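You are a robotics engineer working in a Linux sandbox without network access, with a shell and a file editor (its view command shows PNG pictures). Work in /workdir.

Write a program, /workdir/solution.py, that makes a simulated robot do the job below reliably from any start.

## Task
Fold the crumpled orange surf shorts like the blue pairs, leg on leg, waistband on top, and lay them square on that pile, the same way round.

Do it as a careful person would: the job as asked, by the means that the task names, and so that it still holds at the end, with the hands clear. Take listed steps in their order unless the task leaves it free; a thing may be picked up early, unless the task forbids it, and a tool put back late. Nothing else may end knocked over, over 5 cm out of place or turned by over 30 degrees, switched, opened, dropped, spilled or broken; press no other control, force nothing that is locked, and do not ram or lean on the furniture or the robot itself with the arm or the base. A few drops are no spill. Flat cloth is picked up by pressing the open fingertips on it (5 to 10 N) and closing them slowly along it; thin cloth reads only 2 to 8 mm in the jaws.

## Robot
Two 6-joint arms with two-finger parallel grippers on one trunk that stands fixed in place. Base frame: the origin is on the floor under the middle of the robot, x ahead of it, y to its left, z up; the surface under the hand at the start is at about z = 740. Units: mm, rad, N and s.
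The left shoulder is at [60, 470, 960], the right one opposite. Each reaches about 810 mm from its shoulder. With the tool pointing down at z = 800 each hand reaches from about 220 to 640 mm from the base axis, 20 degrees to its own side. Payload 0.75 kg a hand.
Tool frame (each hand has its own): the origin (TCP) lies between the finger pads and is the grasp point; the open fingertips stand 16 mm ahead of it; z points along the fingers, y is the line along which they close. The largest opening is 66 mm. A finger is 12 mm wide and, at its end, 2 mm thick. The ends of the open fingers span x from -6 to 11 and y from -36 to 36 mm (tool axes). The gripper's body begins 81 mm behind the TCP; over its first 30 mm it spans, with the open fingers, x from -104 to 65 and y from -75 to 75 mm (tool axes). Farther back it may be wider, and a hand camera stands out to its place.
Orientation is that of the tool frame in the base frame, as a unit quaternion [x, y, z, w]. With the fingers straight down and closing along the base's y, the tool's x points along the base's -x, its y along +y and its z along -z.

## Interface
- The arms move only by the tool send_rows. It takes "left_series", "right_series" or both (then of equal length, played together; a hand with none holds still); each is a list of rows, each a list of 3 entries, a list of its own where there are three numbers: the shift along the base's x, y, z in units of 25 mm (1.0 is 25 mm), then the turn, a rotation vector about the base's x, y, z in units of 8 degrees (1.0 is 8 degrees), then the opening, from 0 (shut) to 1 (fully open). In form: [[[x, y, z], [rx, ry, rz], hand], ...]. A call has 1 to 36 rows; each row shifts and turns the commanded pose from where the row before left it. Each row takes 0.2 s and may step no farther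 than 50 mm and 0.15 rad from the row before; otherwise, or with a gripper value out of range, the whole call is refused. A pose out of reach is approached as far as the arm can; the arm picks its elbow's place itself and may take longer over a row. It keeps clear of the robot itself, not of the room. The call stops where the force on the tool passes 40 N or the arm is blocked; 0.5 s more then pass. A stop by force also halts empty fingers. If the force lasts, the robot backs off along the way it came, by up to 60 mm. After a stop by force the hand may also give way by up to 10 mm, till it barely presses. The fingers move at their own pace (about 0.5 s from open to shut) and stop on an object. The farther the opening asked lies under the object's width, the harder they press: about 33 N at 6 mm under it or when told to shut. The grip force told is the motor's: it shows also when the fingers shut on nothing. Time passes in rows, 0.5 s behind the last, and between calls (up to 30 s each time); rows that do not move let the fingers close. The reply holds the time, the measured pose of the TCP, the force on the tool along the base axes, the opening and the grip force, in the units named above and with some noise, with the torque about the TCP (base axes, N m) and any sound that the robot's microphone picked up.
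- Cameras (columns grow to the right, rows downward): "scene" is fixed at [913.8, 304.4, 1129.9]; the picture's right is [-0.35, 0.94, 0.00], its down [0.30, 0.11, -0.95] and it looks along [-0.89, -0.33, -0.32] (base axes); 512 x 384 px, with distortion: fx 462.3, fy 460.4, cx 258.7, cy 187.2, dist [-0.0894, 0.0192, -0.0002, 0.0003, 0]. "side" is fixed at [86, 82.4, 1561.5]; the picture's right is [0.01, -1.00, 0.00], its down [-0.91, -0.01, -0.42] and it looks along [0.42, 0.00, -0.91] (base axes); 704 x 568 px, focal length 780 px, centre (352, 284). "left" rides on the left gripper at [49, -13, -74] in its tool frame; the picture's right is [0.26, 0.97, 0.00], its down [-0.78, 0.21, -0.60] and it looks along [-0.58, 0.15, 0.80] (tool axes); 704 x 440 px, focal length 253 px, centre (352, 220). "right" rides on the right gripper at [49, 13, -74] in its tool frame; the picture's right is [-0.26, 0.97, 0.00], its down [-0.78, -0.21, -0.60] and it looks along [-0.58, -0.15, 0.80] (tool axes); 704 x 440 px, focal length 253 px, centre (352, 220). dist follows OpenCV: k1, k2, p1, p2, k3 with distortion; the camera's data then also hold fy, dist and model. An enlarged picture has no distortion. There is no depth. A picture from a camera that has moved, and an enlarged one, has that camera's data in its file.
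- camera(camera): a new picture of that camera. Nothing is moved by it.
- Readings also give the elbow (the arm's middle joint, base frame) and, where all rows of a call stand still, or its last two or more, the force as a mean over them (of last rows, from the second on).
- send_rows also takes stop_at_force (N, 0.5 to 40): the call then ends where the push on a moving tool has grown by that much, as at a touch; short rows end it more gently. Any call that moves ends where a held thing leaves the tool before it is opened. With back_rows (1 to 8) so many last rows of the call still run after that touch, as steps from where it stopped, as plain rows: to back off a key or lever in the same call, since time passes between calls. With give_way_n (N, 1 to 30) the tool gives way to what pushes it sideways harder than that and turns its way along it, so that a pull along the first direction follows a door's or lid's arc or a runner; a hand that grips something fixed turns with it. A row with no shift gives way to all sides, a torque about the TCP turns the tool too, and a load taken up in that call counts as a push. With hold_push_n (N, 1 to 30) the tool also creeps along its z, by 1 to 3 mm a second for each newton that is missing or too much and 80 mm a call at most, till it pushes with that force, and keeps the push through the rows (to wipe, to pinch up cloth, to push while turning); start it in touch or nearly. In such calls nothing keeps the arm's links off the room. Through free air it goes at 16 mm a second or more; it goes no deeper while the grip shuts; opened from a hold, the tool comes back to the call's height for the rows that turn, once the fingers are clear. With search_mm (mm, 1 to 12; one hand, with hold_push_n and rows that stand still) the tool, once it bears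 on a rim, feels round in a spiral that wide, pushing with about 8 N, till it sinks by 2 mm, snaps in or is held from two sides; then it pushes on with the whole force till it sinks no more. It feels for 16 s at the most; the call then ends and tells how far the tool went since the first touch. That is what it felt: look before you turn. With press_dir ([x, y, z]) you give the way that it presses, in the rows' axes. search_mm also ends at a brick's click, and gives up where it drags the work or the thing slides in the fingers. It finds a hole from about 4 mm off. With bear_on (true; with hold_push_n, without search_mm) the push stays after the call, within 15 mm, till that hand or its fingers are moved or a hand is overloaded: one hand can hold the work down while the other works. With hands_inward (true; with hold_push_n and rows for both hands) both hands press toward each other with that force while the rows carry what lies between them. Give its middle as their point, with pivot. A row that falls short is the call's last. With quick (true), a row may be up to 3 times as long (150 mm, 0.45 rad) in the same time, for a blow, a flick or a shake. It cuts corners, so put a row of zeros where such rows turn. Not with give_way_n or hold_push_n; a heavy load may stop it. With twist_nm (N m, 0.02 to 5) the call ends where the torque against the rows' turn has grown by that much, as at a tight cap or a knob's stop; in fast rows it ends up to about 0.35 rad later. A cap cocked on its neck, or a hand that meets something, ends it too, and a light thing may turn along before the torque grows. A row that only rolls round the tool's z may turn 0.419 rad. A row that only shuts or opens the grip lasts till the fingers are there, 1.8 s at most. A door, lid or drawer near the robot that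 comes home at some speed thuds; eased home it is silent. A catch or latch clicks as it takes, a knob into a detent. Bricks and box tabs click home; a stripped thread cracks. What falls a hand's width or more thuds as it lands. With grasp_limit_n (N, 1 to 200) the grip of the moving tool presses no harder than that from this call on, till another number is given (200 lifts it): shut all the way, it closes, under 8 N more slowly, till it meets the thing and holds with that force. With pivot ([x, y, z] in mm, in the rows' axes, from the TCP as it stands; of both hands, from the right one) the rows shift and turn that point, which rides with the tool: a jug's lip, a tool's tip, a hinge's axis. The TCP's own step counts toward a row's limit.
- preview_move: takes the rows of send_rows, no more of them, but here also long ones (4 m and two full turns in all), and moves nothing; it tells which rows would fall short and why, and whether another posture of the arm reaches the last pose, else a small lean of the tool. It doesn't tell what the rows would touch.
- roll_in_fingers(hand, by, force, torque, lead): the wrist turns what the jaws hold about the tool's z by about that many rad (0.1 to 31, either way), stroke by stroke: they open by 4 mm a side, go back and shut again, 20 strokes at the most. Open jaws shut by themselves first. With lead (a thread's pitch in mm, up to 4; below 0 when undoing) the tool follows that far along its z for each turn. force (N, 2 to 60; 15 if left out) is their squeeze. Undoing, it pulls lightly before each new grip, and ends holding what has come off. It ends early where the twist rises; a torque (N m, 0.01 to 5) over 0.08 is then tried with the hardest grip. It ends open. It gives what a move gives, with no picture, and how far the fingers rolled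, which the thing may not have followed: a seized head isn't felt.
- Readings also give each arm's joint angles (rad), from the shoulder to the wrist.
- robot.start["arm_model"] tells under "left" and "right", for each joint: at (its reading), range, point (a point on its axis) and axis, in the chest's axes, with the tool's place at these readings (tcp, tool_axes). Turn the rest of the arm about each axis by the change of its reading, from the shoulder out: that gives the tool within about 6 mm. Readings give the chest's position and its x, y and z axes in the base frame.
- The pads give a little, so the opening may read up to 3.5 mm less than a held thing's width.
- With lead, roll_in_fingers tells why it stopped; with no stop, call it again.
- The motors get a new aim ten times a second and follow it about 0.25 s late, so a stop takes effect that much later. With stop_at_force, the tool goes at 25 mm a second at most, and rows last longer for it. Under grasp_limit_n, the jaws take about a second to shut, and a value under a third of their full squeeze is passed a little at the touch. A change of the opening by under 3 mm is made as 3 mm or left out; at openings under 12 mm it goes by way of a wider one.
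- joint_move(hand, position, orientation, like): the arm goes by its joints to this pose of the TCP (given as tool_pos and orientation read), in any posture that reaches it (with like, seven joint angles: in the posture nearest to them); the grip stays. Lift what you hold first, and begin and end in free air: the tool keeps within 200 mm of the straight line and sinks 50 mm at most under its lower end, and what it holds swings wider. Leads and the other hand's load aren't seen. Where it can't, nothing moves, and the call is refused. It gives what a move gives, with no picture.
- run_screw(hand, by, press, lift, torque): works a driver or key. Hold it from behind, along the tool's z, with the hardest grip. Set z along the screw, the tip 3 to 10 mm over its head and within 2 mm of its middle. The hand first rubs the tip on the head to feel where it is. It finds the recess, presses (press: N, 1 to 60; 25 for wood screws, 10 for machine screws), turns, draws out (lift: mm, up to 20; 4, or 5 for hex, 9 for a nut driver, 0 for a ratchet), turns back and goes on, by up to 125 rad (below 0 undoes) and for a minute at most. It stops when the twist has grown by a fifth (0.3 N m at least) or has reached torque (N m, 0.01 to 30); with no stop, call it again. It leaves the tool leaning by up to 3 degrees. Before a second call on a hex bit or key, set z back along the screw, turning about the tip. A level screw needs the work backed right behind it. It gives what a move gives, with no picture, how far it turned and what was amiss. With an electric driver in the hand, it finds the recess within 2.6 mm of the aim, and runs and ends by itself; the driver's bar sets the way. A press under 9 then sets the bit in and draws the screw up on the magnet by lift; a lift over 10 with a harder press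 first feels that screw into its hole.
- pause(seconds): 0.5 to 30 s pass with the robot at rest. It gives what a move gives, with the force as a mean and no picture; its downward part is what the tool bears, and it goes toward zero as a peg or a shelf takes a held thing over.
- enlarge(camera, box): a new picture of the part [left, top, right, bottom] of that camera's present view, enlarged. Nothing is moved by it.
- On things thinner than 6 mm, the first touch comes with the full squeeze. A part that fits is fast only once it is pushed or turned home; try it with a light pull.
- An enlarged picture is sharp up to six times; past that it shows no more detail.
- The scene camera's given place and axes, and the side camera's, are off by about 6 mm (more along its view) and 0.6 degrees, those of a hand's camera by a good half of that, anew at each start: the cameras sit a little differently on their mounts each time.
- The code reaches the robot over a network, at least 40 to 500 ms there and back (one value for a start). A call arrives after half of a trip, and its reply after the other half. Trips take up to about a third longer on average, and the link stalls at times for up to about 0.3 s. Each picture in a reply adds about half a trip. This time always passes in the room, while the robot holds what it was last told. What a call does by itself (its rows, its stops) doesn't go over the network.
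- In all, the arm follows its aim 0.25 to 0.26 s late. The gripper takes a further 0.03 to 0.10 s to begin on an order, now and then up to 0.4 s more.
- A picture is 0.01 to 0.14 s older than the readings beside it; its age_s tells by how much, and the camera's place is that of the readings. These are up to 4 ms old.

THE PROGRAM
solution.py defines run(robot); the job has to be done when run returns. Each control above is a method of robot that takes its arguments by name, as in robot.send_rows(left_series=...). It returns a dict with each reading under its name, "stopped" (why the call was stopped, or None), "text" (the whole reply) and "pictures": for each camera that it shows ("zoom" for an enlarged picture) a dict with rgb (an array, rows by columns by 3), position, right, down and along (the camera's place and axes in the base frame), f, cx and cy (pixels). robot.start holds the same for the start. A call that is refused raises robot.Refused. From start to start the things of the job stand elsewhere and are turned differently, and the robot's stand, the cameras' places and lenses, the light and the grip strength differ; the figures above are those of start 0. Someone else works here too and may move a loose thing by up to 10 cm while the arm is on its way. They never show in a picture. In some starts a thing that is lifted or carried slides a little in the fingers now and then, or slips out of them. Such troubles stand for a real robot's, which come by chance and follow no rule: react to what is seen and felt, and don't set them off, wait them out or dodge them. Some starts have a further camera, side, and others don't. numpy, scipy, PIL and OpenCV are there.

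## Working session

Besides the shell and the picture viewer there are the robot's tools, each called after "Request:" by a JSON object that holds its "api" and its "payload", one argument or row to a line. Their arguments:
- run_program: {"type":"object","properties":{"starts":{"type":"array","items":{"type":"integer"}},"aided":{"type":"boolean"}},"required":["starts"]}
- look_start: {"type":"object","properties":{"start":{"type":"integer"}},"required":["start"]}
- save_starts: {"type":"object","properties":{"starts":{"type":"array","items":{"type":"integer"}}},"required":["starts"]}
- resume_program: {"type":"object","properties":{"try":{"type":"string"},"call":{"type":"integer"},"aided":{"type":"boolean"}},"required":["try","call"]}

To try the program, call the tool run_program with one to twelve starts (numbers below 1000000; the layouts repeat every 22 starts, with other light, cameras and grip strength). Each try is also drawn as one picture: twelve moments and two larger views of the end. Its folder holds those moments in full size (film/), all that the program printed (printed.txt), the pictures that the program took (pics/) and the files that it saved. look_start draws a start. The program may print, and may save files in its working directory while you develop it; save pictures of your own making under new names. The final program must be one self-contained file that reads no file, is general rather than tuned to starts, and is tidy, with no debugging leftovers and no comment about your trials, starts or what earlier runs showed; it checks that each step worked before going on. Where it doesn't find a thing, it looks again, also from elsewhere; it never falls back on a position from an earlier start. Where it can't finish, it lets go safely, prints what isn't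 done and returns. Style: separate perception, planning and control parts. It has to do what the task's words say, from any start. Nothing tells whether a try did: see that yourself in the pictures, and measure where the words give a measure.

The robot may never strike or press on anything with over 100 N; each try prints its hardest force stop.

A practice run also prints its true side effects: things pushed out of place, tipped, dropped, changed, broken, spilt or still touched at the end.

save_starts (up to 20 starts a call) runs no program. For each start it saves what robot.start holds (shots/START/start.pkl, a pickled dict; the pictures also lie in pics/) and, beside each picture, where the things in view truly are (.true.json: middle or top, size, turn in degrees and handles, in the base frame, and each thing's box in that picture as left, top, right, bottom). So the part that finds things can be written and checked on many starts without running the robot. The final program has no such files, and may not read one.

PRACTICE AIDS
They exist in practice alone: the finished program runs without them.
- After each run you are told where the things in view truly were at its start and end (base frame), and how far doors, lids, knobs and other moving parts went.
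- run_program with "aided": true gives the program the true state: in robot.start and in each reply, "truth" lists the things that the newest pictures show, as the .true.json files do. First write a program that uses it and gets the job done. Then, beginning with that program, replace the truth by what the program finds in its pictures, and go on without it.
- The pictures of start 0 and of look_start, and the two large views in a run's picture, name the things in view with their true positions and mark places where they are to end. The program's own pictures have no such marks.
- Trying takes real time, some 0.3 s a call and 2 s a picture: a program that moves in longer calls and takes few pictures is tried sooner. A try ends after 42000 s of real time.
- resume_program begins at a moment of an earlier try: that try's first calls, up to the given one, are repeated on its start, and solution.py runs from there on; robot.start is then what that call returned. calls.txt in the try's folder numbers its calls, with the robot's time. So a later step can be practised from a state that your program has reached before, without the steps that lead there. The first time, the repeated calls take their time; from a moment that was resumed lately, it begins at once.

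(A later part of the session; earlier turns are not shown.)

```bash
cd /workdir && cat src/e_job.py
```

```text
# ------------------------------------------------------------------------------- the job


def need(found, what):
    if found is None:
        raise Failed(what)
    return found


class Job:
    """The steps in their order, and what is known of the pile and of the cameras."""

    def __init__(self, robot):
        self.arms = Arms(robot)
        self.start_pictures = robot.start["pictures"]
        self.pile = None
        self.camera_turn = {}

    def do(self):
        self.survey()
        self.take_heap()
        half = self.lay_leg_on_leg()
        span = self.take_across(half)
        packet = self.lay_on_pile(span)
        self.tow(packet)
        self.tidy()

    def survey(self):
        """Finds the pile; its corners also tell how the cameras are turned at their far views."""
        arms = self.arms
        arms.move((1, TABLE_VIEWS[0], pile_view(PILE_PLACES[0])), quick=True)
        for hand in HANDS:
            arms.mount[hand] = mount_shift(hand, [arms.picture(hand), self.start_pictures[hand]])
        for place in PILE_PLACES:
            arms.move((1, pile_view(place)), quick=True)
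            rough = find_pile(arms.look(RIGHT), place + [139, -158, 0])
            if rough is not None:
                break
        rough = need(rough, "the blue pile was not found")
        self.pile = pile = Pile(self.pile_corner(PILE_NEAR, rough.near),
                                self.pile_corner(PILE_FAR, rough.far),
                                self.pile_corner(PILE_HIP, rough.hip, yaw=-90))
        arms.table_edge = pile.near[0] - 42
        for poses in ([pile_view(pile.near)], [watch_pose(pile), ASIDE[RIGHT]]):
            arms.move((1, *poses), quick=True)
            self.camera_turn[poses[0].hand] = need(camera_turn(arms.look(poses[0].hand), pile),
                                                   "the blue pile was lost from view")

    def far_view(self, hand):
        return self.arms.look(hand).turned(self.camera_turn[hand])

    def pile_corner(self, mark, guess, yaw=0, heights=(130, 55)):
        for height in heights:
            guess = need(self.arms.home_in(RIGHT, mark, guess, 0, height, yaw),
                         "a corner of the blue pile was not found")
        return guess

    def locate_heap(self):
        """The crumpled shorts, drawn to where both hands reach them."""
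        arms = self.arms
        for attempt in range(6):
            arms.move((1, TABLE_VIEWS[attempt // 2]), quick=True)
            rough = find_heap(arms.look(LEFT), np.array([450.0, 110, 0]))
            hems = None if rough is None else arms.home_in(LEFT, HEM_TIPS, rough.hems, rough.turn)
            if hems is None:
                continue
            waist = arms.home_in(LEFT, WAIST_TIP, rough.waist + hems - rough.hems, rough.turn)
            if waist is None or not 200 < flat_distance(waist, hems) < 285:
                continue
            heap = Heap(waist, hems)
            nearer = plan_draw_nearer(heap)
            if nearer is None:
                return heap
            arms.draw(*nearer)
        raise Failed("the orange shorts were not found within reach")

    def take_heap(self):
        """The left hand gets the middle of the waistband and the right one both inner hems."""
        arms = self.arms
        for _ in range(3):
            heap = self.locate_heap()
            grasp = arms.close_in(hems_grasp(heap.hems, heap.turn, 733))
            if grasp and self.take_waist(heap) and self.take_hems(heap, grasp):
                return
            arms.let_go(TABLE + 45)
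            arms.move((1, ASIDE[RIGHT]), quick=True)
        raise Failed("the waistband and the hems could not be grasped")

    def take_waist(self, heap):
        """Slides a finger under the corner where the waistband is doubled over, and shuts."""
        arms, turn = self.arms, heap.turn
        corner_ = offset(heap.waist, turn, 3, -19, TABLE + BAND_HEIGHT)

        def at(depth, z, opening=1.0):
            return spatula(corner_, turn, depth, z, opening)

        def seen_in(view, z, reach):
            seen = find_band_corner(view, at_height(corner_, z), turn, reach)
            return at_height(corner_, z) if seen is None else seen

        arms.move((1, at(-45, 835)), quick=True)
        arms.move((3, at(-32, 782)))
        view = arms.look(LEFT)
        corner_ = find_band_corner(view, corner_, turn, 35)
        table = None if corner_ is None else arms.feel_table(at(-32, 757))
        if table is None:
            return False
        corner_, z = seen_in(view, table + BAND_HEIGHT, 25), table + 24.5
        lead = arms.creep([at(-30, z - 14), at(-24, z - 7), at(-18, z - 3), at(-12, z)])
        corner_ = seen_in(arms.look(LEFT), corner_[2], 15)
        lead = arms.creep([at(-6, z)], lead)
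        for depth in (19, 28):
            way = [(2, at(depth / 2, z)), (2, at(depth, z + 1)), (1, at(depth, z + 1)),
                   (2, at(depth, z + 7, 0.4)), (2, at(depth, z + 13, 0)), (1, at(depth, z + 14, 0))]
            arms.move(*[(rows, pose.moved(lead)) for rows, pose in way])
            if arms.holds(LEFT, 3.0 if depth == 19 else 1.5):
                return True
            z -= 4
            arms.move((2, at(depth, z + 2).moved(lead)), (3, at(-8, z - 2).moved(lead)))
        return False

    def take_hems(self, heap, grasp):
        """One hem alone reads thinner than two; then the fingers try again, pressing deeper."""
        arms = self.arms
        for z in (727, 723, None):
            arms.pinch(grasp)
            if arms.holds(RIGHT, 2.3) or z is None:
                break
            arms.move((3, grasp.closing(0, 5)), (2, grasp.hover(42)))
            grasp = arms.close_in(hems_grasp(offset(heap.hems, heap.turn, 8, 5, 751), heap.turn, z))
            if not grasp:
                break
        return arms.holds(RIGHT, 2.3)

    def lay_leg_on_leg(self):
        arms = self.arms
        arms.move((4, arms.aim[LEFT].moved(90 * UP), arms.aim[RIGHT].moved(110 * UP)),
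                  (1, *hands_along(self.pile)))
        if not (arms.holds(LEFT) and arms.holds(RIGHT) and arms.move(*plan_leg_on_leg(self.pile))):
            raise Failed("the shorts slipped or caught while they were laid leg on leg")
        left, right = arms.aim[LEFT].but(opening=0.35), arms.aim[RIGHT].but(opening=0.6)
        arms.move((1, left.moved(4 * UP), right.moved(2 * UP)),
                  (2, left.moved([0, 25, 15]), right.moved(8 * UP)),
                  (2, left.moved([0, 60, 80]), right.moved(90 * UP)))
        fold_end = arms.home_in(LEFT, FOLD_END, left.tip + [-25, 25, 0], 0, 85)
        return Half.expected_at(need(fold_end, "the shorts do not lie leg on leg"))

    def locate_half(self, guess):
        """The corners of the shorts as they lie leg on leg; the pile is checked on as well."""
        arms, pile = self.arms, self.pile
        self.pile = pile.moved(self.pile_corner(PILE_HIP, pile.hip, -90, [55]) - pile.hip)
        arms.move((1, arms.aim[RIGHT].moved(70 * UP)), quick=True)
        corners = [arms.home_in(hand, mark, point, guess.turn, 85) for hand, mark, point in (
            (RIGHT, HEM_END, guess.hem_end), (LEFT, BAND_END, guess.band_end), (LEFT, FOLD_END, guess.fold_end))]
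        return Half(*[need(point, "the shorts do not lie leg on leg") for point in corners[::-1]])

    def smooth(self, half):
        """Wipes the legs till they reach their full length, and draws the hip clear of the pile."""
        for _ in range(3):
            self.arms.wipe(*plan_wipe(half, self.pile))
            short = np.array([0, self.pile.near[1] + GAP_DRAWN - half.fold_end[1], 0])
            if short[1] > 22:
                self.arms.draw(Pose(LEFT, half.place(55, 135, 729), 90 + half.turn), short + [0, 20, 0])
                half = half.moved(short)
            seen = self.locate_half(half)
            half = seen if seen.in_shape else Half.expected_at(seen.fold_end)
            if seen.in_shape and seen.side > 466:
                break
        return need(seen if seen.in_shape else None, "the shorts do not lie smoothly leg on leg")

    def take_across(self, half):
        """Both hands get the line across the hips; returns how far apart they hold it."""
        arms = self.arms
        for attempt in range(3):
            half = self.smooth(half)
            seam = half.band_end + 0.61 * (half.hem_end - half.band_end) + [12, 0, 0]
            hip = arms.close_in(hip_grasp(at_height(seam, 750), half.band_end, 718 - 3 * attempt))
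            hip = hip and arms.levelled(hip)
            fold = hip and arms.close_in(fold_grasp(half.place(FOLD_AT, 0, 750)))
            if fold and arms.pinch(fold, hip) and arms.holds(RIGHT, 4.8):
                left, right = arms.aim[LEFT], arms.aim[RIGHT]
                slack = 18 * heading(angle_of(left.tip - right.tip))
                arms.move((2, left.moved(22 * UP), right.moved(slack + 28 * UP)),
                          (4, left.moved(110 * UP), right.moved(slack + 120 * UP)))
                if arms.holds(LEFT) and arms.holds(RIGHT, 5.4 if attempt < 2 else 4.4):
                    return flat_distance(left.tip, right.tip + slack)
                half = half.moved(np.array([0, -25, 0]))
            arms.let_go()
        raise Failed("the shorts lie leg on leg, but could not be taken across the hips")

    def lay_on_pile(self, span):
        arms, pile = self.arms, self.pile
        for legs in (plan_hang(arms.aim[LEFT].tip, span, pile), plan_lay(span, pile)):
            if not (arms.move(*legs) and arms.holds(LEFT) and arms.holds(RIGHT)):
                raise Failed("the shorts slipped or caught on the way to the pile")
        left = arms.aim[LEFT].but(out=0, opening=0.35)
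        arms.move((2, left.moved([0, 3, 0])), (2, left.moved([-25, 40, 25])), (2, left.moved([-45, 125, 90])))
        arms.move((1, watch_pose(pile)), quick=True)
        return Packet.laid(self.tow_grip(), span, pile.turn + SLANT + 5)

    def tow_grip(self):
        return at_height(self.arms.tip(RIGHT) - self.pile.hip_error, TOW_HEIGHT)

    def watch(self, packet):
        view = self.far_view(LEFT)
        return packet.seen_at(self.tow_grip(),
                              packet_corner(view, PACKET_NEAR, packet.near, packet.turn, self.pile),
                              packet_corner(view, PACKET_FAR, packet.far, packet.turn, self.pile))

    def tow(self, packet):
        """In short stretches, each planned from where the left corners are seen."""
        arms, pile = self.arms, self.pile
        for stretch in range(10):
            packet = self.watch(packet)
            way = plan_tow(packet, pile)
            if np.sum(packet.misses(pile) ** 2) - np.sum(way[-1].misses(pile) ** 2) < 1:
                break
            if len(way) > 150 - 12 * stretch:
                raise Failed("the folded shorts do not follow the hand onto the pile")
            lead, way = (arms.aim[RIGHT].tip - packet.grip) * [1, 1, 0], first_stretch(way)
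            if not (arms.move(*[(1, step.hand(pile, lead)) for step in way]) and arms.holds(RIGHT)):
                raise Failed("the folded shorts slipped or caught before they were square on the pile")
            packet = way[-1]
        down = arms.aim[RIGHT].moved(-13 * UP)
        arms.move((2, down), (2, down.moved([-6, 0, 2], opening=0.45)), (3, down.moved([-12, 0, 70], opening=0.45)))

    def inspect(self):
        self.arms.move((1, pile_view(self.pile.near), ASIDE[LEFT]), quick=True)
        return need(find_lie(self.far_view(RIGHT), self.pile), "the shorts are not on the pile")

    def tidy(self):
        """Strokes the legs out to the pile's edge, and checks how the shorts lie."""
        lie = self.inspect()
        for _ in range(3):
            if lie.over["right"] > -9:
                break
            self.arms.draw(*plan_spread(lie, self.pile))
            lie = self.inspect()
        if lie.faults:
            raise Failed("the shorts lie folded on the pile, but differ from it: " + ", ".join(lie.faults))


def run(robot):
    job = Job(robot)
    try:
        job.do()
    except (Failed, robot.Refused) as trouble:
        job.arms.let_go(TOW_HEIGHT)
        print("Not done:", trouble)
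    else:
        print("The shorts lie folded on the pile.")
```

```bash
cd /workdir && cat src/b_perception.py
```

```text
# ---------------------------------------------------------------------------- perception

# The open fingertips in the left camera's picture (the right one's is its mirror image): the
# corner's usual pixel, its depth, the outline around it and a pixel that closes the outline.
FINGERTIPS = (
    ((270, 146), 92.7, [(-28, 3), (0, 0), (-1, 24), (-14, 46)], (-70, 70)),
    ((436, 187), 103.0, [(28, 20), (0, 0), (-11, 20), (-7, 42)], (60, 90)),
)


class View:
    """A hand camera's picture. shift puts right where the camera is said to be; the table's
    near edge is expected at x = edge."""

    def __init__(self, picture, shift, edge):
        self.rgb = np.asarray(picture["rgb"])
        self.axes = np.array([picture[name] for name in ("right", "down", "along")], float)
        self.position = np.array(picture["position"]) + shift @ self.axes
        self.edge = edge
        self.focal = picture["f"]
        self.centre = np.array([picture["cx"], picture["cy"]]) - 0.5

    def turned(self, turn):
        view = copy(self)
        view.axes = self.axes @ turn.T
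        return view

    def pixels(self, points):
        local = (np.asarray(points) - self.position) @ self.axes.T
        return self.centre + self.focal * local[..., :2] / np.maximum(local[..., 2:], 1)

    def points(self, pixels, z):
        """Where the rays through these pixels meet the level z."""
        rays = np.c_[(pixels - self.centre) / self.focal, np.ones(len(pixels))] @ self.axes
        return self.position + rays * (z - self.position[2]) / np.minimum(rays[:, 2:], -0.05)

    def on_table(self, colour, least):
        """The pixels of that colour, but for specks under `least` wide, and their places."""
        mask = cv2.morphologyEx(colour(self.rgb).astype(np.uint8), cv2.MORPH_OPEN, np.ones((least, least)))
        v, u = np.nonzero(mask)
        return (v, u), self.points(np.c_[u, v], TABLE)

    def near_edge(self, y):
        """Where the wood begins at these y; where it is hidden, a little short of the guess."""
        places = self.on_table(wood, 5)[1]
        places = places[np.abs(places[:, 0] - self.edge + 5) < 40]
        if not len(places):
            return self.edge - 18
        places = places[np.argsort(places[:, 0])]
        strips, first = np.unique(np.round(places[:, 1] / 20), return_index=True)
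        return np.interp(y, 20 * strips, places[first, 0])

    def patches(self, colour):
        """Labels the patches of that colour on the table; the floor tiles are orange too."""
        pixels, places = self.on_table(colour, 3)
        mask = np.zeros(self.rgb.shape[:2], np.uint8)
        mask[pixels] = places[:, 0] > self.near_edge(places[:, 1]) + 1
        return cv2.connectedComponents(mask, connectivity=4)[1]

    def turn_onto(self, seen, true):
        """The turn of the camera that brings the points as seen onto their true places."""
        rays = [np.asarray(points) - self.position for points in (true, seen)]
        rays = [ray / np.linalg.norm(ray, axis=1, keepdims=True) for ray in rays]
        return Rotation.align_vectors(*rays)[0].as_matrix()


def mount_shift(hand, pictures):
    """How far a hand's camera sits off its mount, in its own axes, told by the fingertips."""
    light = np.log(np.max([np.asarray(p["rgb"]).max(axis=2) for p in pictures], axis=0) + 25.0)
    light = light.astype(np.float32)[:, ::1 if hand == LEFT else -1]
    focal, centre = pictures[0]["f"], np.array([pictures[0]["cx"], pictures[0]["cy"]])
    rows, sides = [], []
    for (u, v), depth, line, closing in FINGERTIPS:
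        inside, band = np.zeros((2, 121, 121), np.uint8)
        cv2.fillPoly(inside, [np.array(line + [closing]) + 60], 1)
        cv2.polylines(band, [np.array(line) + 60], False, 1, 6)
        bright, dark = band * (1 - inside), band * inside
        kernel = (bright / bright.sum() - dark / dark.sum()).astype(np.float32)
        score = cv2.matchTemplate(light[v - 88:v + 89, u - 88:u + 89].copy(), kernel, cv2.TM_CCORR)
        offset = np.array(np.unravel_index(score.argmax(), score.shape))[::-1] - 28
        slope = ((u, v) + offset - centre) / focal
        rows += [[1, 0, -slope[0]], [0, 1, -slope[1]]]
        sides += list(-offset * depth / focal)
    shift = np.linalg.lstsq(np.array(rows), np.array(sides), rcond=None)[0]
    return shift * [1 if hand == LEFT else -1, 1, 1]


def channels(rgb):
    return np.moveaxis(cv2.GaussianBlur(rgb, (3, 3), 0).astype(np.float32) + 1, 2, 0)


def paleness(red, green, blue_):
    """The share of green in each pixel, against the share that it has in the wood."""
    ratio = green / red
    tan = ratio[(ratio > 0.62) & (ratio < 0.95) & (red > 80) & (blue_ < 0.9 * green)]
    return ratio / (np.median(tan) if tan.size > 1000 else 0.75)


def orange(rgb):
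    """Pixels much redder than the wood; sunlit cloth, whose red is clipped, looks paler."""
    red, green, blue_ = channels(rgb)
    return (paleness(red, green, blue_) < 0.77 + 0.13 * np.clip((red - 240) / 15, 0, 1)) & (red > 75)


def wood(rgb):
    red, green, blue_ = channels(rgb)
    return (np.abs(paleness(red, green, blue_) - 1) < 0.09) & (red > 75) & (red < 245) & (blue_ < 0.9 * green)


def blue(rgb):
    red, green, blue_ = channels(rgb)
    return (blue_ > 1.45 * red) & (blue_ > 1.15 * green) & (blue_ > 45)


def outline(view, colour, around, radius):
    """The outline, at the height of `around`, of the patch of that colour that lies there."""
    labels = view.patches(colour)
    grid = np.mgrid[-1:1:41j, -1:1:41j, 0:0:1j].reshape(3, -1).T
    u, v = view.pixels(around + radius * grid[np.linalg.norm(grid, axis=1) < 1]).astype(int).T
    within = (u >= 0) & (u < labels.shape[1]) & (v >= 0) & (v < labels.shape[0])
    votes = np.bincount(labels[v[within], u[within]], minlength=2)[1:]
    if votes.max() < 15:
        return None
    patch = (labels == 1 + votes.argmax()).astype(np.uint8)
    rim = max(cv2.findContours(patch, cv2.RETR_EXTERNAL, cv2.CHAIN_APPROX_NONE)[0], key=len)
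    return view.points(rim[:, 0].astype(float), around[2])


def rim_near(view, colour, around, radius):
    """The part of that outline within the radius, or None."""
    rim = outline(view, colour, around, radius)
    if rim is None:
        return None
    rim = rim[np.linalg.norm(rim - around, axis=1) < radius]
    return rim if len(rim) > 15 else None


def corner(rim, first, second):
    """Where the outline's tangents that face these two headings meet."""
    normals = np.array([heading(first)[:2], heading(second)[:2]])
    return at_height(np.linalg.solve(normals, (rim[:, :2] @ normals.T).max(axis=0)), rim[0, 2])


def farthest(rim, angle):
    return rim[np.argmax(rim @ heading(angle))]


def area(rim):
    return cv2.contourArea(rim[:, :2].astype(np.float32))


@dataclass(frozen=True)
class Landmark:
    """A corner of a coloured thing: the headings that its two sides face, and its height."""

    colour: Callable
    faces: tuple
    z: float

    def on(self, rim, turn):
        return corner(rim, self.faces[0] + turn, self.faces[1] + turn)

    def overall(self, view, around, turn):
        """The corner of the whole patch that lies around there."""
        rim = outline(view, self.colour, at_height(around, self.z), 220)
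        return None if rim is None else self.on(rim, turn)

    def close_up(self, view, guess, turn):
        """The corner near the guess; the search follows it a little way."""
        seen = None
        for radius in (140, 70, 70):
            rim = rim_near(view, self.colour, at_height(guess, self.z), radius)
            if rim is not None:
                guess = seen = self.on(rim, turn)
        return seen


WAIST_TIP = Landmark(orange, (60, 120), 761)
HEM_TIPS = Landmark(orange, (160, 210), 751)
FOLD_END = Landmark(orange, (90, 180), 752)
BAND_END = Landmark(orange, (20, 90), 755)
HEM_END = Landmark(orange, (5, -85), 780)
PILE_NEAR = Landmark(blue, (90, 180), 764)
PILE_FAR = Landmark(blue, (0, 90), 770)
PILE_HIP = Landmark(blue, (180, 258), 764)
PACKET_NEAR = Landmark(orange, (90, 180), 786)
PACKET_FAR = Landmark(orange, (15, 90), 788)


@dataclass(frozen=True)
class Heap:
    """The crumpled shorts: the waistband points to the left and the hems to the robot."""

    waist: np.ndarray
    hems: np.ndarray

    @property
    def turn(self):
        return angle_of(self.waist - self.hems) - 53


def find_heap(view, around):
    rims = [outline(view, orange, at_height(around, mark.z), 200) for mark in (WAIST_TIP, HEM_TIPS)]
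    if any(rim is None for rim in rims) or not 30e3 < area(rims[0]) < 110e3:
        return None
    turn = 0.0
    for _ in range(4):
        heap = Heap(WAIST_TIP.on(rims[0], turn), HEM_TIPS.on(rims[1], turn))
        turn = heap.turn
    return heap


# The corner where the waistband is doubled over, seen from above in the heap's own axes: the
# fold, the tip and the band's upper edge; and some points around it that have to be cloth.
BAND_CORNER = np.array([(-22, -30), (-11, -15), (0, 0), (8, -2), (18, -9), (27, -23)], float)
BAND_CLOTH = np.array([(0, -5), (0, -15), (12, -15), (-8, -17), (-28, 5), (-15, 5)], float)
BAND_HEIGHT = 33.0


def find_band_corner(view, guess, turn, reach):
    """Fits that corner to the picture's edges, within reach of the guess and at its height."""
    margin, count = 80, 4 * reach + 1  # in cells of half a millimetre
    steps = np.arange(-2 * reach - margin, 2 * reach + margin + 1) / 2
    places = guess + np.stack(np.meshgrid(steps, steps, indexing="ij"), -1) @ axes_at(turn)
    plan = cv2.remap(view.rgb, view.pixels(places).astype(np.float32), None, cv2.INTER_LINEAR,
                     borderMode=cv2.BORDER_REPLICATE)
    light = cv2.GaussianBlur(np.log(plan + 20.0), (0, 0), 1.2)
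    slope = np.stack(np.gradient(light, axis=(0, 1)), -1)

    def mean_at(values, points):
        cells = np.round(2 * points + margin).astype(int)
        return np.mean([values[i:i + count, j:j + count] for i, j in cells], axis=0)

    score = 0.0
    for a, b in zip(BAND_CORNER, BAND_CORNER[1:]):
        normal = np.array([a[1] - b[1], b[0] - a[0]]) / flat_distance(a, b)
        contrast = np.minimum(np.linalg.norm(slope @ normal, axis=2), 0.08)
        score += flat_distance(a, b) * mean_at(contrast, np.linspace(a, b, 15))
    score *= mean_at(orange(plan), BAND_CLOTH) ** 2
    i, j = np.unravel_index(score.argmax(), score.shape)
    return places[i + margin, j + margin] if score.max() > 3 else None


@dataclass(frozen=True)
class Half:
    """The shorts leg on leg, waistband to the left, the fold toward the robot: the waistband's
    ends at the fold and away from it, and the outer corner of the hems."""

    fold_end: np.ndarray
    band_end: np.ndarray
    hem_end: np.ndarray

    @classmethod
    def expected_at(cls, fold_end):
        return cls(fold_end, fold_end + [185, 0, 0], fold_end + [255, -455, 0])

    @property
    def turn(self):
        return angle_of(self.hem_end - self.fold_end) + 57.5

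    @property
    def side(self):
        return flat_distance(self.band_end, self.hem_end)

    @property
    def in_shape(self):
        return (140 < flat_distance(self.fold_end, self.band_end) < 225 and 380 < self.side < 540
                and 470 < flat_distance(self.fold_end, self.hem_end) < 620)

    def place(self, down, out, z):
        """The point that far down from the waistband and that far out from the fold."""
        return offset(self.fold_end, self.turn, out, -down, z)

    def moved(self, shift):
        return Half(self.fold_end + shift, self.band_end + shift, self.hem_end + shift)


def edge_point(view, guess, facing):
    """Where the cloth's edge crosses the line that runs through the guess along that heading."""
    rim = rim_near(view, orange, guess, 75)
    if rim is None:
        return None
    rim = rim[np.abs((rim - guess) @ heading(facing + 90)) < 10]
    return guess + ((rim - guess) @ heading(facing)).max() * heading(facing) if len(rim) else None


PILE_SIZE = (278.0, 317.0)
PILE_HIP_ACROSS = 280.0


@dataclass(frozen=True)
class Pile:
    """The pile by the ends of its left edge, the leg-on-leg fold, and its near right corner."""

    near: np.ndarray
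    far: np.ndarray
    hip: np.ndarray

    @property
    def turn(self):
        return angle_of(self.far - self.near)

    @property
    def hip_error(self):
        """How far off the right hand reads at that corner, turned as it is when it tows."""
        return self.hip - self.place(0, PILE_HIP_ACROSS, self.hip[2])

    def place(self, along, across, z):
        """The point that far along the left edge and that far to the right of it."""
        return offset(self.near, self.turn, along, -across, z)

    def measure(self, points):
        return (points - self.near) @ axes_at(self.turn).T * [1, -1]

    def moved(self, shift):
        return Pile(self.near + shift, self.far + shift, self.hip + shift)


def find_pile(view, around):
    """Roughly; it is taken to lie square with the table."""
    marks = (PILE_NEAR, PILE_FAR, PILE_HIP)
    rims = [outline(view, blue, at_height(around, mark.z), 220) for mark in marks]
    if any(rim is None for rim in rims) or area(rims[0]) < 35e3:
        return None
    return Pile(*[mark.on(rim, 0) for mark, rim in zip(marks, rims)])


def camera_turn(view, pile):
    """How the camera is truly turned, told by the ends of the pile's left edge; or None."""
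    guess, turn = find_pile(view, pile.place(139, 120, 0)), np.eye(3)
    if guess is None:
        return None
    for _ in range(3):
        turned = view.turned(turn)
        seen = [PILE_NEAR.close_up(turned, guess.near, pile.turn),
                PILE_FAR.close_up(turned, guess.far, pile.turn)]
        if any(point is None for point in seen):
            return None
        guess, turn = pile, turned.turn_onto(seen, [pile.near, pile.far]) @ turn
    return turn


def packet_corner(view, mark, guess, turn, pile):
    """A left corner of the folded shorts; it hangs lower where it is off the pile."""
    for radius in (100, 70):
        z = np.interp(pile.measure(guess)[1], [-60, -35, 0], [mark.z - 26, mark.z - 10, mark.z])
        rim = rim_near(view, orange, at_height(guess, z), radius)
        if rim is None:
            return None
        tip = farthest(rim, turn + np.mean(mark.faces))
        guess = mark.on(rim[np.linalg.norm(rim - tip, axis=1) < 55], turn)
    return guess


@dataclass(frozen=True)
class Lie:
    """How the folded shorts lie: how far they reach out over each edge of the pile, and how far
    along it the hems are."""

    over: dict
    hems: float

    @property
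    def faults(self):
        over = self.over
        sizes = {"length": over["near"] + over["far"], "width": over["left"] + over["right"]}
        return ([f"{edge} edge by {by:.0f} mm" for edge, by in over.items() if not -25 <= by <= 15]
                + [f"{name} by {by:.0f} mm" for name, by in sizes.items() if abs(by) > 25])


def find_lie(view, pile):
    rims = [outline(view, orange, pile.place(130, 140, z), 100) for z in (780, 787, 802)]
    if any(rim is None for rim in rims):
        return None
    legs, folds, band = (pile.measure(rim) for rim in rims)
    legs = legs[legs[:, 0] > 80]
    if not len(legs):
        return None
    outer = legs[:, 1].max()
    return Lie({"near": -folds[:, 0].min(), "far": band[:, 0].max() - PILE_SIZE[0],
                "left": -folds[:, 1].min(), "right": outer - PILE_SIZE[1]},
               legs[legs[:, 1] > outer - 35, 0].max())
```

```bash
cd /workdir && cat src/d_control.py && cat mk3.py && cat exp/v1.py && cat exp/dbg2.py
```

```text
# ------------------------------------------------------------------------------- control


class Arms:
    """Moves the hands through poses and keeps track of where they are commanded to be."""

    def __init__(self, robot):
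        self.robot = robot
        self.reading = robot.start
        self.aim = {hand: pose_from_reading(robot.start, Pose(hand, UP, 0.0)) for hand in HANDS}
        self.mount = {hand: np.zeros(3) for hand in HANDS}
        self.table_edge = -np.inf

    def opening(self, hand):
        return self.reading[hand + "_opening"]

    def tip(self, hand):
        return pose_from_reading(self.reading, self.aim[hand]).tip

    def picture(self, hand):
        return self.robot.camera(camera=hand)["pictures"][hand]

    def look(self, hand):
        return View(self.picture(hand), self.mount[hand], self.table_edge)

    def move(self, *legs, quick=False, **options):
        """Each leg is a least number of rows and the poses at its end. False if it was stopped."""
        legs = list(legs)
        for _ in range(len(legs) + 2):
            steps, owners = self._plan(legs, 2 if quick else 1)
            ended = self._play(steps, quick=quick, **options)
            if ended is None:
                return True
            stop = self.reading["stopped"]
            if stop and "left the tool" not in stop:
                return False
            legs = legs[owners[ended] + (not stop):]
            if not legs:
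                return True
        return False

    def _plan(self, legs, pace):
        now = {pose.hand: self.aim[pose.hand] for leg in legs for pose in leg[1:]}
        steps, owners = {hand: [] for hand in now}, []
        for number, (count, *poses) in enumerate(legs):
            ends = {**now, **{pose.hand: pose.in_reach(FULL_STRETCH) for pose in poses}}
            for hand, more in steps_between(now, ends, count, pace).items():
                steps[hand] += more
            owners += [number] * len(more)
            now = {hand: steps[hand][-1][0] for hand in now}
        return steps, owners

    def _play(self, steps, **options):
        """Sends the steps; returns the one at which the robot ended early, or None."""
        for first in range(0, len(next(iter(steps.values()))), 36):
            part = {hand: some[first:first + 36] for hand, some in steps.items()}
            series = {hand + "_series": [row for _, row in some] for hand, some in part.items()}
            self.reading = self.robot.send_rows(**series, **options)
            notes = [str(note) for name, note in self.reading.items()
                     if note and (name == "stopped" or "out of reach" in name)]
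            if notes:
                number = re.search(r"row (\d+)", " ".join(notes))
                row = min([int(number.group(1)) if number else 1] + [len(s) for s in part.values()]) - 1
                for hand, some in part.items():
                    self.aim[hand] = pose_from_reading(self.reading, some[row][0])
                return first + row
            self.aim.update({hand: some[-1][0] for hand, some in part.items()})
        return None

    def lowest(self, hand):
        """The height of the lower fingertip, as read."""
        pose = pose_from_reading(self.reading, self.aim[hand])
        return pose.tip[2] - self.opening(hand) / 2 * abs(pose.axes[2, 1])

    def feel_table(self, pose):
        """Steps down from the pose till the hand stays behind; the height that it reads there."""
        self.move((3, pose))
        heights = [self.lowest(pose.hand)]
        for step in range(1, 10):
            self.move((1, pose.moved(-7 * step * UP)))
            heights.append(self.lowest(pose.hand))
            if heights[-2] - heights[-1] < 3 and heights[-1] < TABLE + 20:
                return (heights[-2] + heights[-1]) / 2
        return None

    def creep(self, poses, lag=np.zeros(3)):
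        """Through the poses and exactly to the last; returns how far the aim has to lead."""
        for pose in poses[:-1]:
            self.move((2, pose.moved(lag)))
            lag = lag + np.clip(pose.tip - self.tip(pose.hand), -7, 7)
        for _ in range(8):
            self.move((2, poses[-1].moved(lag)))
            error = poses[-1].tip - self.tip(poses[-1].hand)
            off = np.abs(error) > [2.2, 3, 1.6]
            if not off.any():
                break
            lag = lag + off * np.sign(error) * np.clip(np.abs(error), 3, 8)
        return lag

    def home_in(self, hand, mark, guess, turn, height=130, yaw=0):
        """Goes over a landmark and looks, until it is seen where it was expected. If it is not
        there, the hand looks from higher up."""
        def look_from(distance, behind):
            self.move((1, sighting(hand, at_height(guess, mark.z), yaw, distance, behind)), quick=True)
            return self.look(hand)

        for _ in range(5):
            seen = mark.close_up(look_from(height, 25), guess, turn)
            if seen is not None and flat_distance(seen, guess) < 20:
                return seen
            guess = mark.overall(look_from(330, -60), guess, turn) if seen is None else seen
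            if guess is None:
                break
        return None

    def close_in(self, grasp, heights=(95, 42)):
        """Comes down to the grasp in stages and corrects it by what the hand's camera sees."""
        self.move((1, grasp.hover(heights[0] + 50)), (1, grasp.hover(heights[0])), quick=True)
        stage = 0
        for _ in range(5):
            last, grasp = grasp, grasp.correct(self.look(grasp.pose.hand))
            if grasp is None:
                break
            change = flat_distance(last.pose.tip, grasp.pose.tip)
            if stage == 1 and change < 12:
                return grasp
            stage = 0 if change > 50 else 1
            self.move((1, grasp.hover(heights[stage] + 45)), (2, grasp.hover(heights[stage])))
        return None

    def levelled(self, grasp):
        """Rocks the open fingertips on the cloth; the grasp with which both bear alike."""
        pose, rolls, torques = grasp.pose, np.linspace(7, -7, 5), []
        self.move((2, replace(grasp, pose=pose.level(rolls[0])).hover(12)))
        for roll in rolls:
            self.move((2, pose.level(roll)))
            torques.append(self.reading[pose.hand + "_ft_torque"] @ heading(pose.yaw))
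        roll = np.interp((torques[0] + torques[-1]) / 2, np.maximum.accumulate(torques), rolls)
        grasp = replace(grasp, pose=pose.level(roll if torques[-1] - torques[0] > 0.2 else 0))
        self.move((2, grasp.hover(35)))
        return grasp

    def pinch(self, *grasps):
        """From a hover: down, and slowly shut. What the arms trail by is made up for."""
        grasps = [replace(g, pose=g.pose.moved(np.clip(
            self.aim[g.pose.hand].tip - self.tip(g.pose.hand), -8, 8) * [1, 1, 0])) for g in grasps]
        shutting = [(min(1, i / 6), 2 * (i % 2)) for i in range(1, 10)] + [(1, 5)]
        return self.move((2, *[g.hover(12) for g in grasps]), (2, *[g.pose for g in grasps]),
                         *[(1, *[g.closing(*stage) for g in grasps]) for stage in shutting])

    def draw(self, press, shift):
        """Presses the open fingertips on the cloth and slides it over the table."""
        start, end = press.level(), press.moved(shift).level()
        self.move((1, start.moved(120 * UP)), quick=True)
        self.move((2, start.moved(50 * UP)), (4, start), (int(np.linalg.norm(shift) / 18) + 1, end),
                  (1, end.moved(4 * UP)), (3, end.moved(90 * UP)))

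    def wipe(self, pin, start, end):
        """One hand holds the cloth down while the other strokes it."""
        onward = heading(angle_of(end.tip - start.tip))
        self.move((1, pin.moved(120 * UP), start.moved(110 * UP)), quick=True)
        self.move((2, pin.moved(50 * UP), start.moved(55 * UP)), (3, pin, start), (7, end),
                  (1, end.moved(8 * onward + 12 * UP)),
                  (2, pin.moved(12 * UP), end.moved(15 * onward + 70 * UP)), (2, pin.moved(90 * UP)))

    def holds(self, hand, least=1.2):
        return self.aim[hand].opening < 0.1 and self.opening(hand) > least

    def let_go(self, height=TABLE + 25):
        """Lowers what the hands hold to that height, opens them and takes them clear."""
        held = [pose for hand, pose in self.aim.items() if self.holds(hand)]
        low = [pose.but(tip=at_height(pose.tip, min(pose.tip[2], height))) for pose in held]
        if low:
            self.move((4, *low), (3, *[pose.but(opening=0.7) for pose in low]))
        clear = [pose.but(tip=at_height(pose.tip, max(pose.tip[2], height + 100)), opening=1)
                 for pose in self.aim.values()]
        self.move((3, *clear))
"""mk3.py variants.py starts...: builds solution.py with the logging wrapper; mk3.py alone: the plain program"""
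import sys,pickle,glob
src=''.join(open(f).read() for f in sorted(glob.glob('src/[a-e]_*.py')))
if sys.argv[1:]:
    src+=open('exp/dbg2.py').read()+open(sys.argv[1]).read()
    keys=[pickle.load(open(f'shots/{i}/start.pkl','rb')) for i in sys.argv[2:]]
    src+=f"KEYS={[k['left_tool_pos']+k['right_tool_pos']+list(map(float,k['pictures']['scene']['position'])) for k in keys]}\ndef variant(robot): s=robot.start; return int(np.argmin(np.linalg.norm(np.array(KEYS)-(s['left_tool_pos']+s['right_tool_pos']+list(s['pictures']['scene']['position'])),axis=1))) if KEYS else 0\n"
open('solution.py','w').write(src)

def variant_values(k):
    return dict(SPREAD_Z=[762, 752][k % 2], SPREAD_OPEN=[0.6, 0.1][k // 2 % 2])
def EXTRA(G):
    def wide(j, half):
        if DBG.get('wide', 0) < 1:
            DBG['wide'] = DBG.get('wide', 0) + 1; m = half.fold_end + [130, -230, 0]; a = j.arms
            a.move((1, Pose(RIGHT, np.array([m[0] - 230, m[1] - 40, 1200]), 15).pointing_at(m + [-140, 0, 0])), quick=True); a.picture(RIGHT)
    hook(Job, 'locate_half', before=wide)
    hook(Arms, 'levelled', lambda r, *a: P_('roll %.1f' % np.degrees(r.pose.axes[2, 1])))


import json, os, traceback
np.set_printoptions(suppress=True, precision=0, linewidth=200)
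DBG = {}
I = lambda v: 'None' if v is None else ' '.join('%.0f' % x for x in np.ravel(v))
P_ = lambda *a: print(*a, end='; ')
class SPY:
    def __init__(s, robot):
        s.r = robot; s.start = robot.start; s.Refused = robot.Refused; s.f = open('log.jsonl', 'w'); s.tr = s.blue = s.pending = None; s.n = 0; s.arms = None; DBG['spy'] = s; s.log('start', robot.start)
    def log(s, tag, r):
        for t in r.get('truth', []):
            if t['name'].startswith('orange'): s.tr = t
            if 'blue' in t['name'] and t['centre'][2] > 758:
                if s.blue and flat_distance(s.blue['centre'], t['centre']) + abs(s.blue['yaw'] - t['yaw']) > 3: P_('PILE MOVED', s.n, I(np.subtract(t['centre'], s.blue['centre'])[:2]))
                s.blue = t
        d = {k: v for k, v in r.items() if k not in ('pictures', 'text', 'arm_model')}; d['tag'] = tag; d['call'] = s.n; s.n += 1
        if s.arms: d['aim'] = {h: [*p.tip, p.yaw, p.out, p.across, p.opening] for h, p in s.arms.aim.items()}
        s.f.write(json.dumps(d, default=lambda o: o.tolist()) + '\n'); s.f.flush(); return r
    def flush(s):
        if s.pending: r, s.pending = s.pending, None; s.log('move', r)
    def send_rows(s, **k):
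        s.flush(); r = s.r.send_rows(**k); odd = [f'{a[:24]} {str(b)[:60]}' for a, b in r.items() if a.startswith('stopped in') or 'out of reach' in a]
        if odd: P_(f'!{s.n} t={r["time"]}', *odd)
        s.pending = r; return r
    def camera(s, camera): s.flush(); return s.log('cam ' + camera, s.r.camera(camera=camera))
def hook(owner, name, after=None, before=None):
    old = owner[name] if isinstance(owner, dict) else getattr(owner, name)
    def new(*a, **k):
        if before: before(*a, **k)
        r = old(*a, **k)
        if after: after(r, *a, **k)
        return r
    owner.__setitem__(name, new) if isinstance(owner, dict) else setattr(owner, name, new)
def true_pile():
    b = DBG['spy'].blue
    if not b: return DBG['job'].pile
    c = np.array(b['centre'], float); t = b['yaw'] + 90; n = c - 139 * heading(t) + 158.5 * heading(t + 90); return Pile(n, n + 278 * heading(t), n + 280 * heading(t - 90))
def GRIP(tag):
    a = DBG['job'].arms; P_(tag, *['%.1f/%.0f' % (a.opening(h), a.reading[h + '_grip_force']) for h in HANDS if a.opening(h) < 30])
def on_survey(r, j):
    p = true_pile(); P_('pile', I(p.near[:2]), 'err', ', '.join(I((getattr(j.pile, n) - getattr(p, n))[:2]) for n in ('near', 'far', 'hip')))
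def on_half(h, *a):
    if not isinstance(h, Half): return
    t = DBG['spy'].tr; m = lambda p: I(((np.array(p) - h.fold_end) @ axes_at(h.turn).T)[::-1] * [-1, 1])
    print('\n half t%.0f turn %.0f x %.0f gap %.0f' % (DBG['job'].arms.reading['time'], h.turn, h.fold_end[0], h.fold_end[1] - DBG['job'].pile.near[1]), 'W', m(h.band_end), 'O', m(h.hem_end), 'side %.0f' % h.side, end=' ')
    if t: c = np.array(t['own_corners']); P_('| err N', I((h.fold_end - t['neck'])[:2]), 'W', I((h.band_end - c[2:].mean(0))[:2]), 'O', m(c[0]), ',', m(c[1]), 'dW %.0f' % flat_distance(c[2], c[3]), 'top %.0f' % t['top_z'])
def on_plan(path, packet, pile):
    P_('g', I(pile.measure(packet.grip)), 'K', I(pile.measure(packet.near)), 't%.0f' % (packet.turn - pile.turn), 'L%d' % (4 * len(path)), *(['MISS'] if DBG.get('miss') else [])); DBG['miss'] = 0
def on_check(r, view, pile):
    t = DBG['spy'].tr; print('\n over', None if r is None else I(list(r.over.values())) + ' hems %.0f' % r.hems, end=' ')
    if t:
        p = true_pile(); m = p.measure(np.array(t['corners'] + t['own_corners'] + [t['neck']])); true = [-m[:, 0].min(), m[:, 0].max() - 278, -m[:, 1].min(), m[:, 1].max() - 317]
        P_('true', I(true), 'OK' if all(-25 <= x <= 15 for x in true) else 'off', '|', ', '.join(n + ' ' + I(q) for n, q in zip(['O', 'O', 'W', 'W', 'N'], m[4:])), 'top %.0f' % t['top_z'], 't', DBG['job'].arms.reading['time'])
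def at_hang(*a):
    pass
real_run = run
def run(robot):
    spy = SPY(robot); G = globals(); k = variant(spy); values = variant_values(k); G.update(values); P_('variant', k, *values.values())
    def made(r, j, robot): DBG['job'] = j; spy.arms = j.arms
    if not G.get('HOOKED'):
        G['HOOKED'] = True
        hook(Job, '__init__', lambda r, j, robot: (DBG.update(job=j), setattr(DBG['spy'], 'arms', j.arms))); hook(Arms, '_play', lambda *a, **k: DBG['spy'].flush())
        hook(Job, 'survey', on_survey); hook(Job, 'locate_half', on_half); hook(G, 'plan_tow', on_plan); hook(G, 'find_lie', on_check)
        hook(G, 'packet_corner', lambda r, *a: r is None and DBG.update(miss=1)); hook(Arms, 'draw', lambda r, a, p, s: P_('draw', I(s[:2]))); hook(Arms, 'let_go', before=lambda *a: GRIP('LET GO'))
        hook(Job, 'take_waist', lambda r, *a: GRIP('waist %s' % r)); hook(Arms, 'pinch', lambda r, a, *g: GRIP('pinch lean %.0f' % np.hypot(g[-1].pose.out, g[-1].pose.across)))
        hook(Job, 'take_across', lambda r, *a: GRIP('span %.0f' % r)); hook(Job, 'lay_on_pile', lambda *a: (GRIP('laid'), print()))
        hook(G, 'plan_wipe', lambda r, h, p: P_('wipe z', I(r[1].tip[2])))
        EXTRA(G)
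    DBG.pop('end', None); DBG.pop('wide', None)
    try: real_run(spy)
    except Exception: print(traceback.format_exc()[-600:])
```

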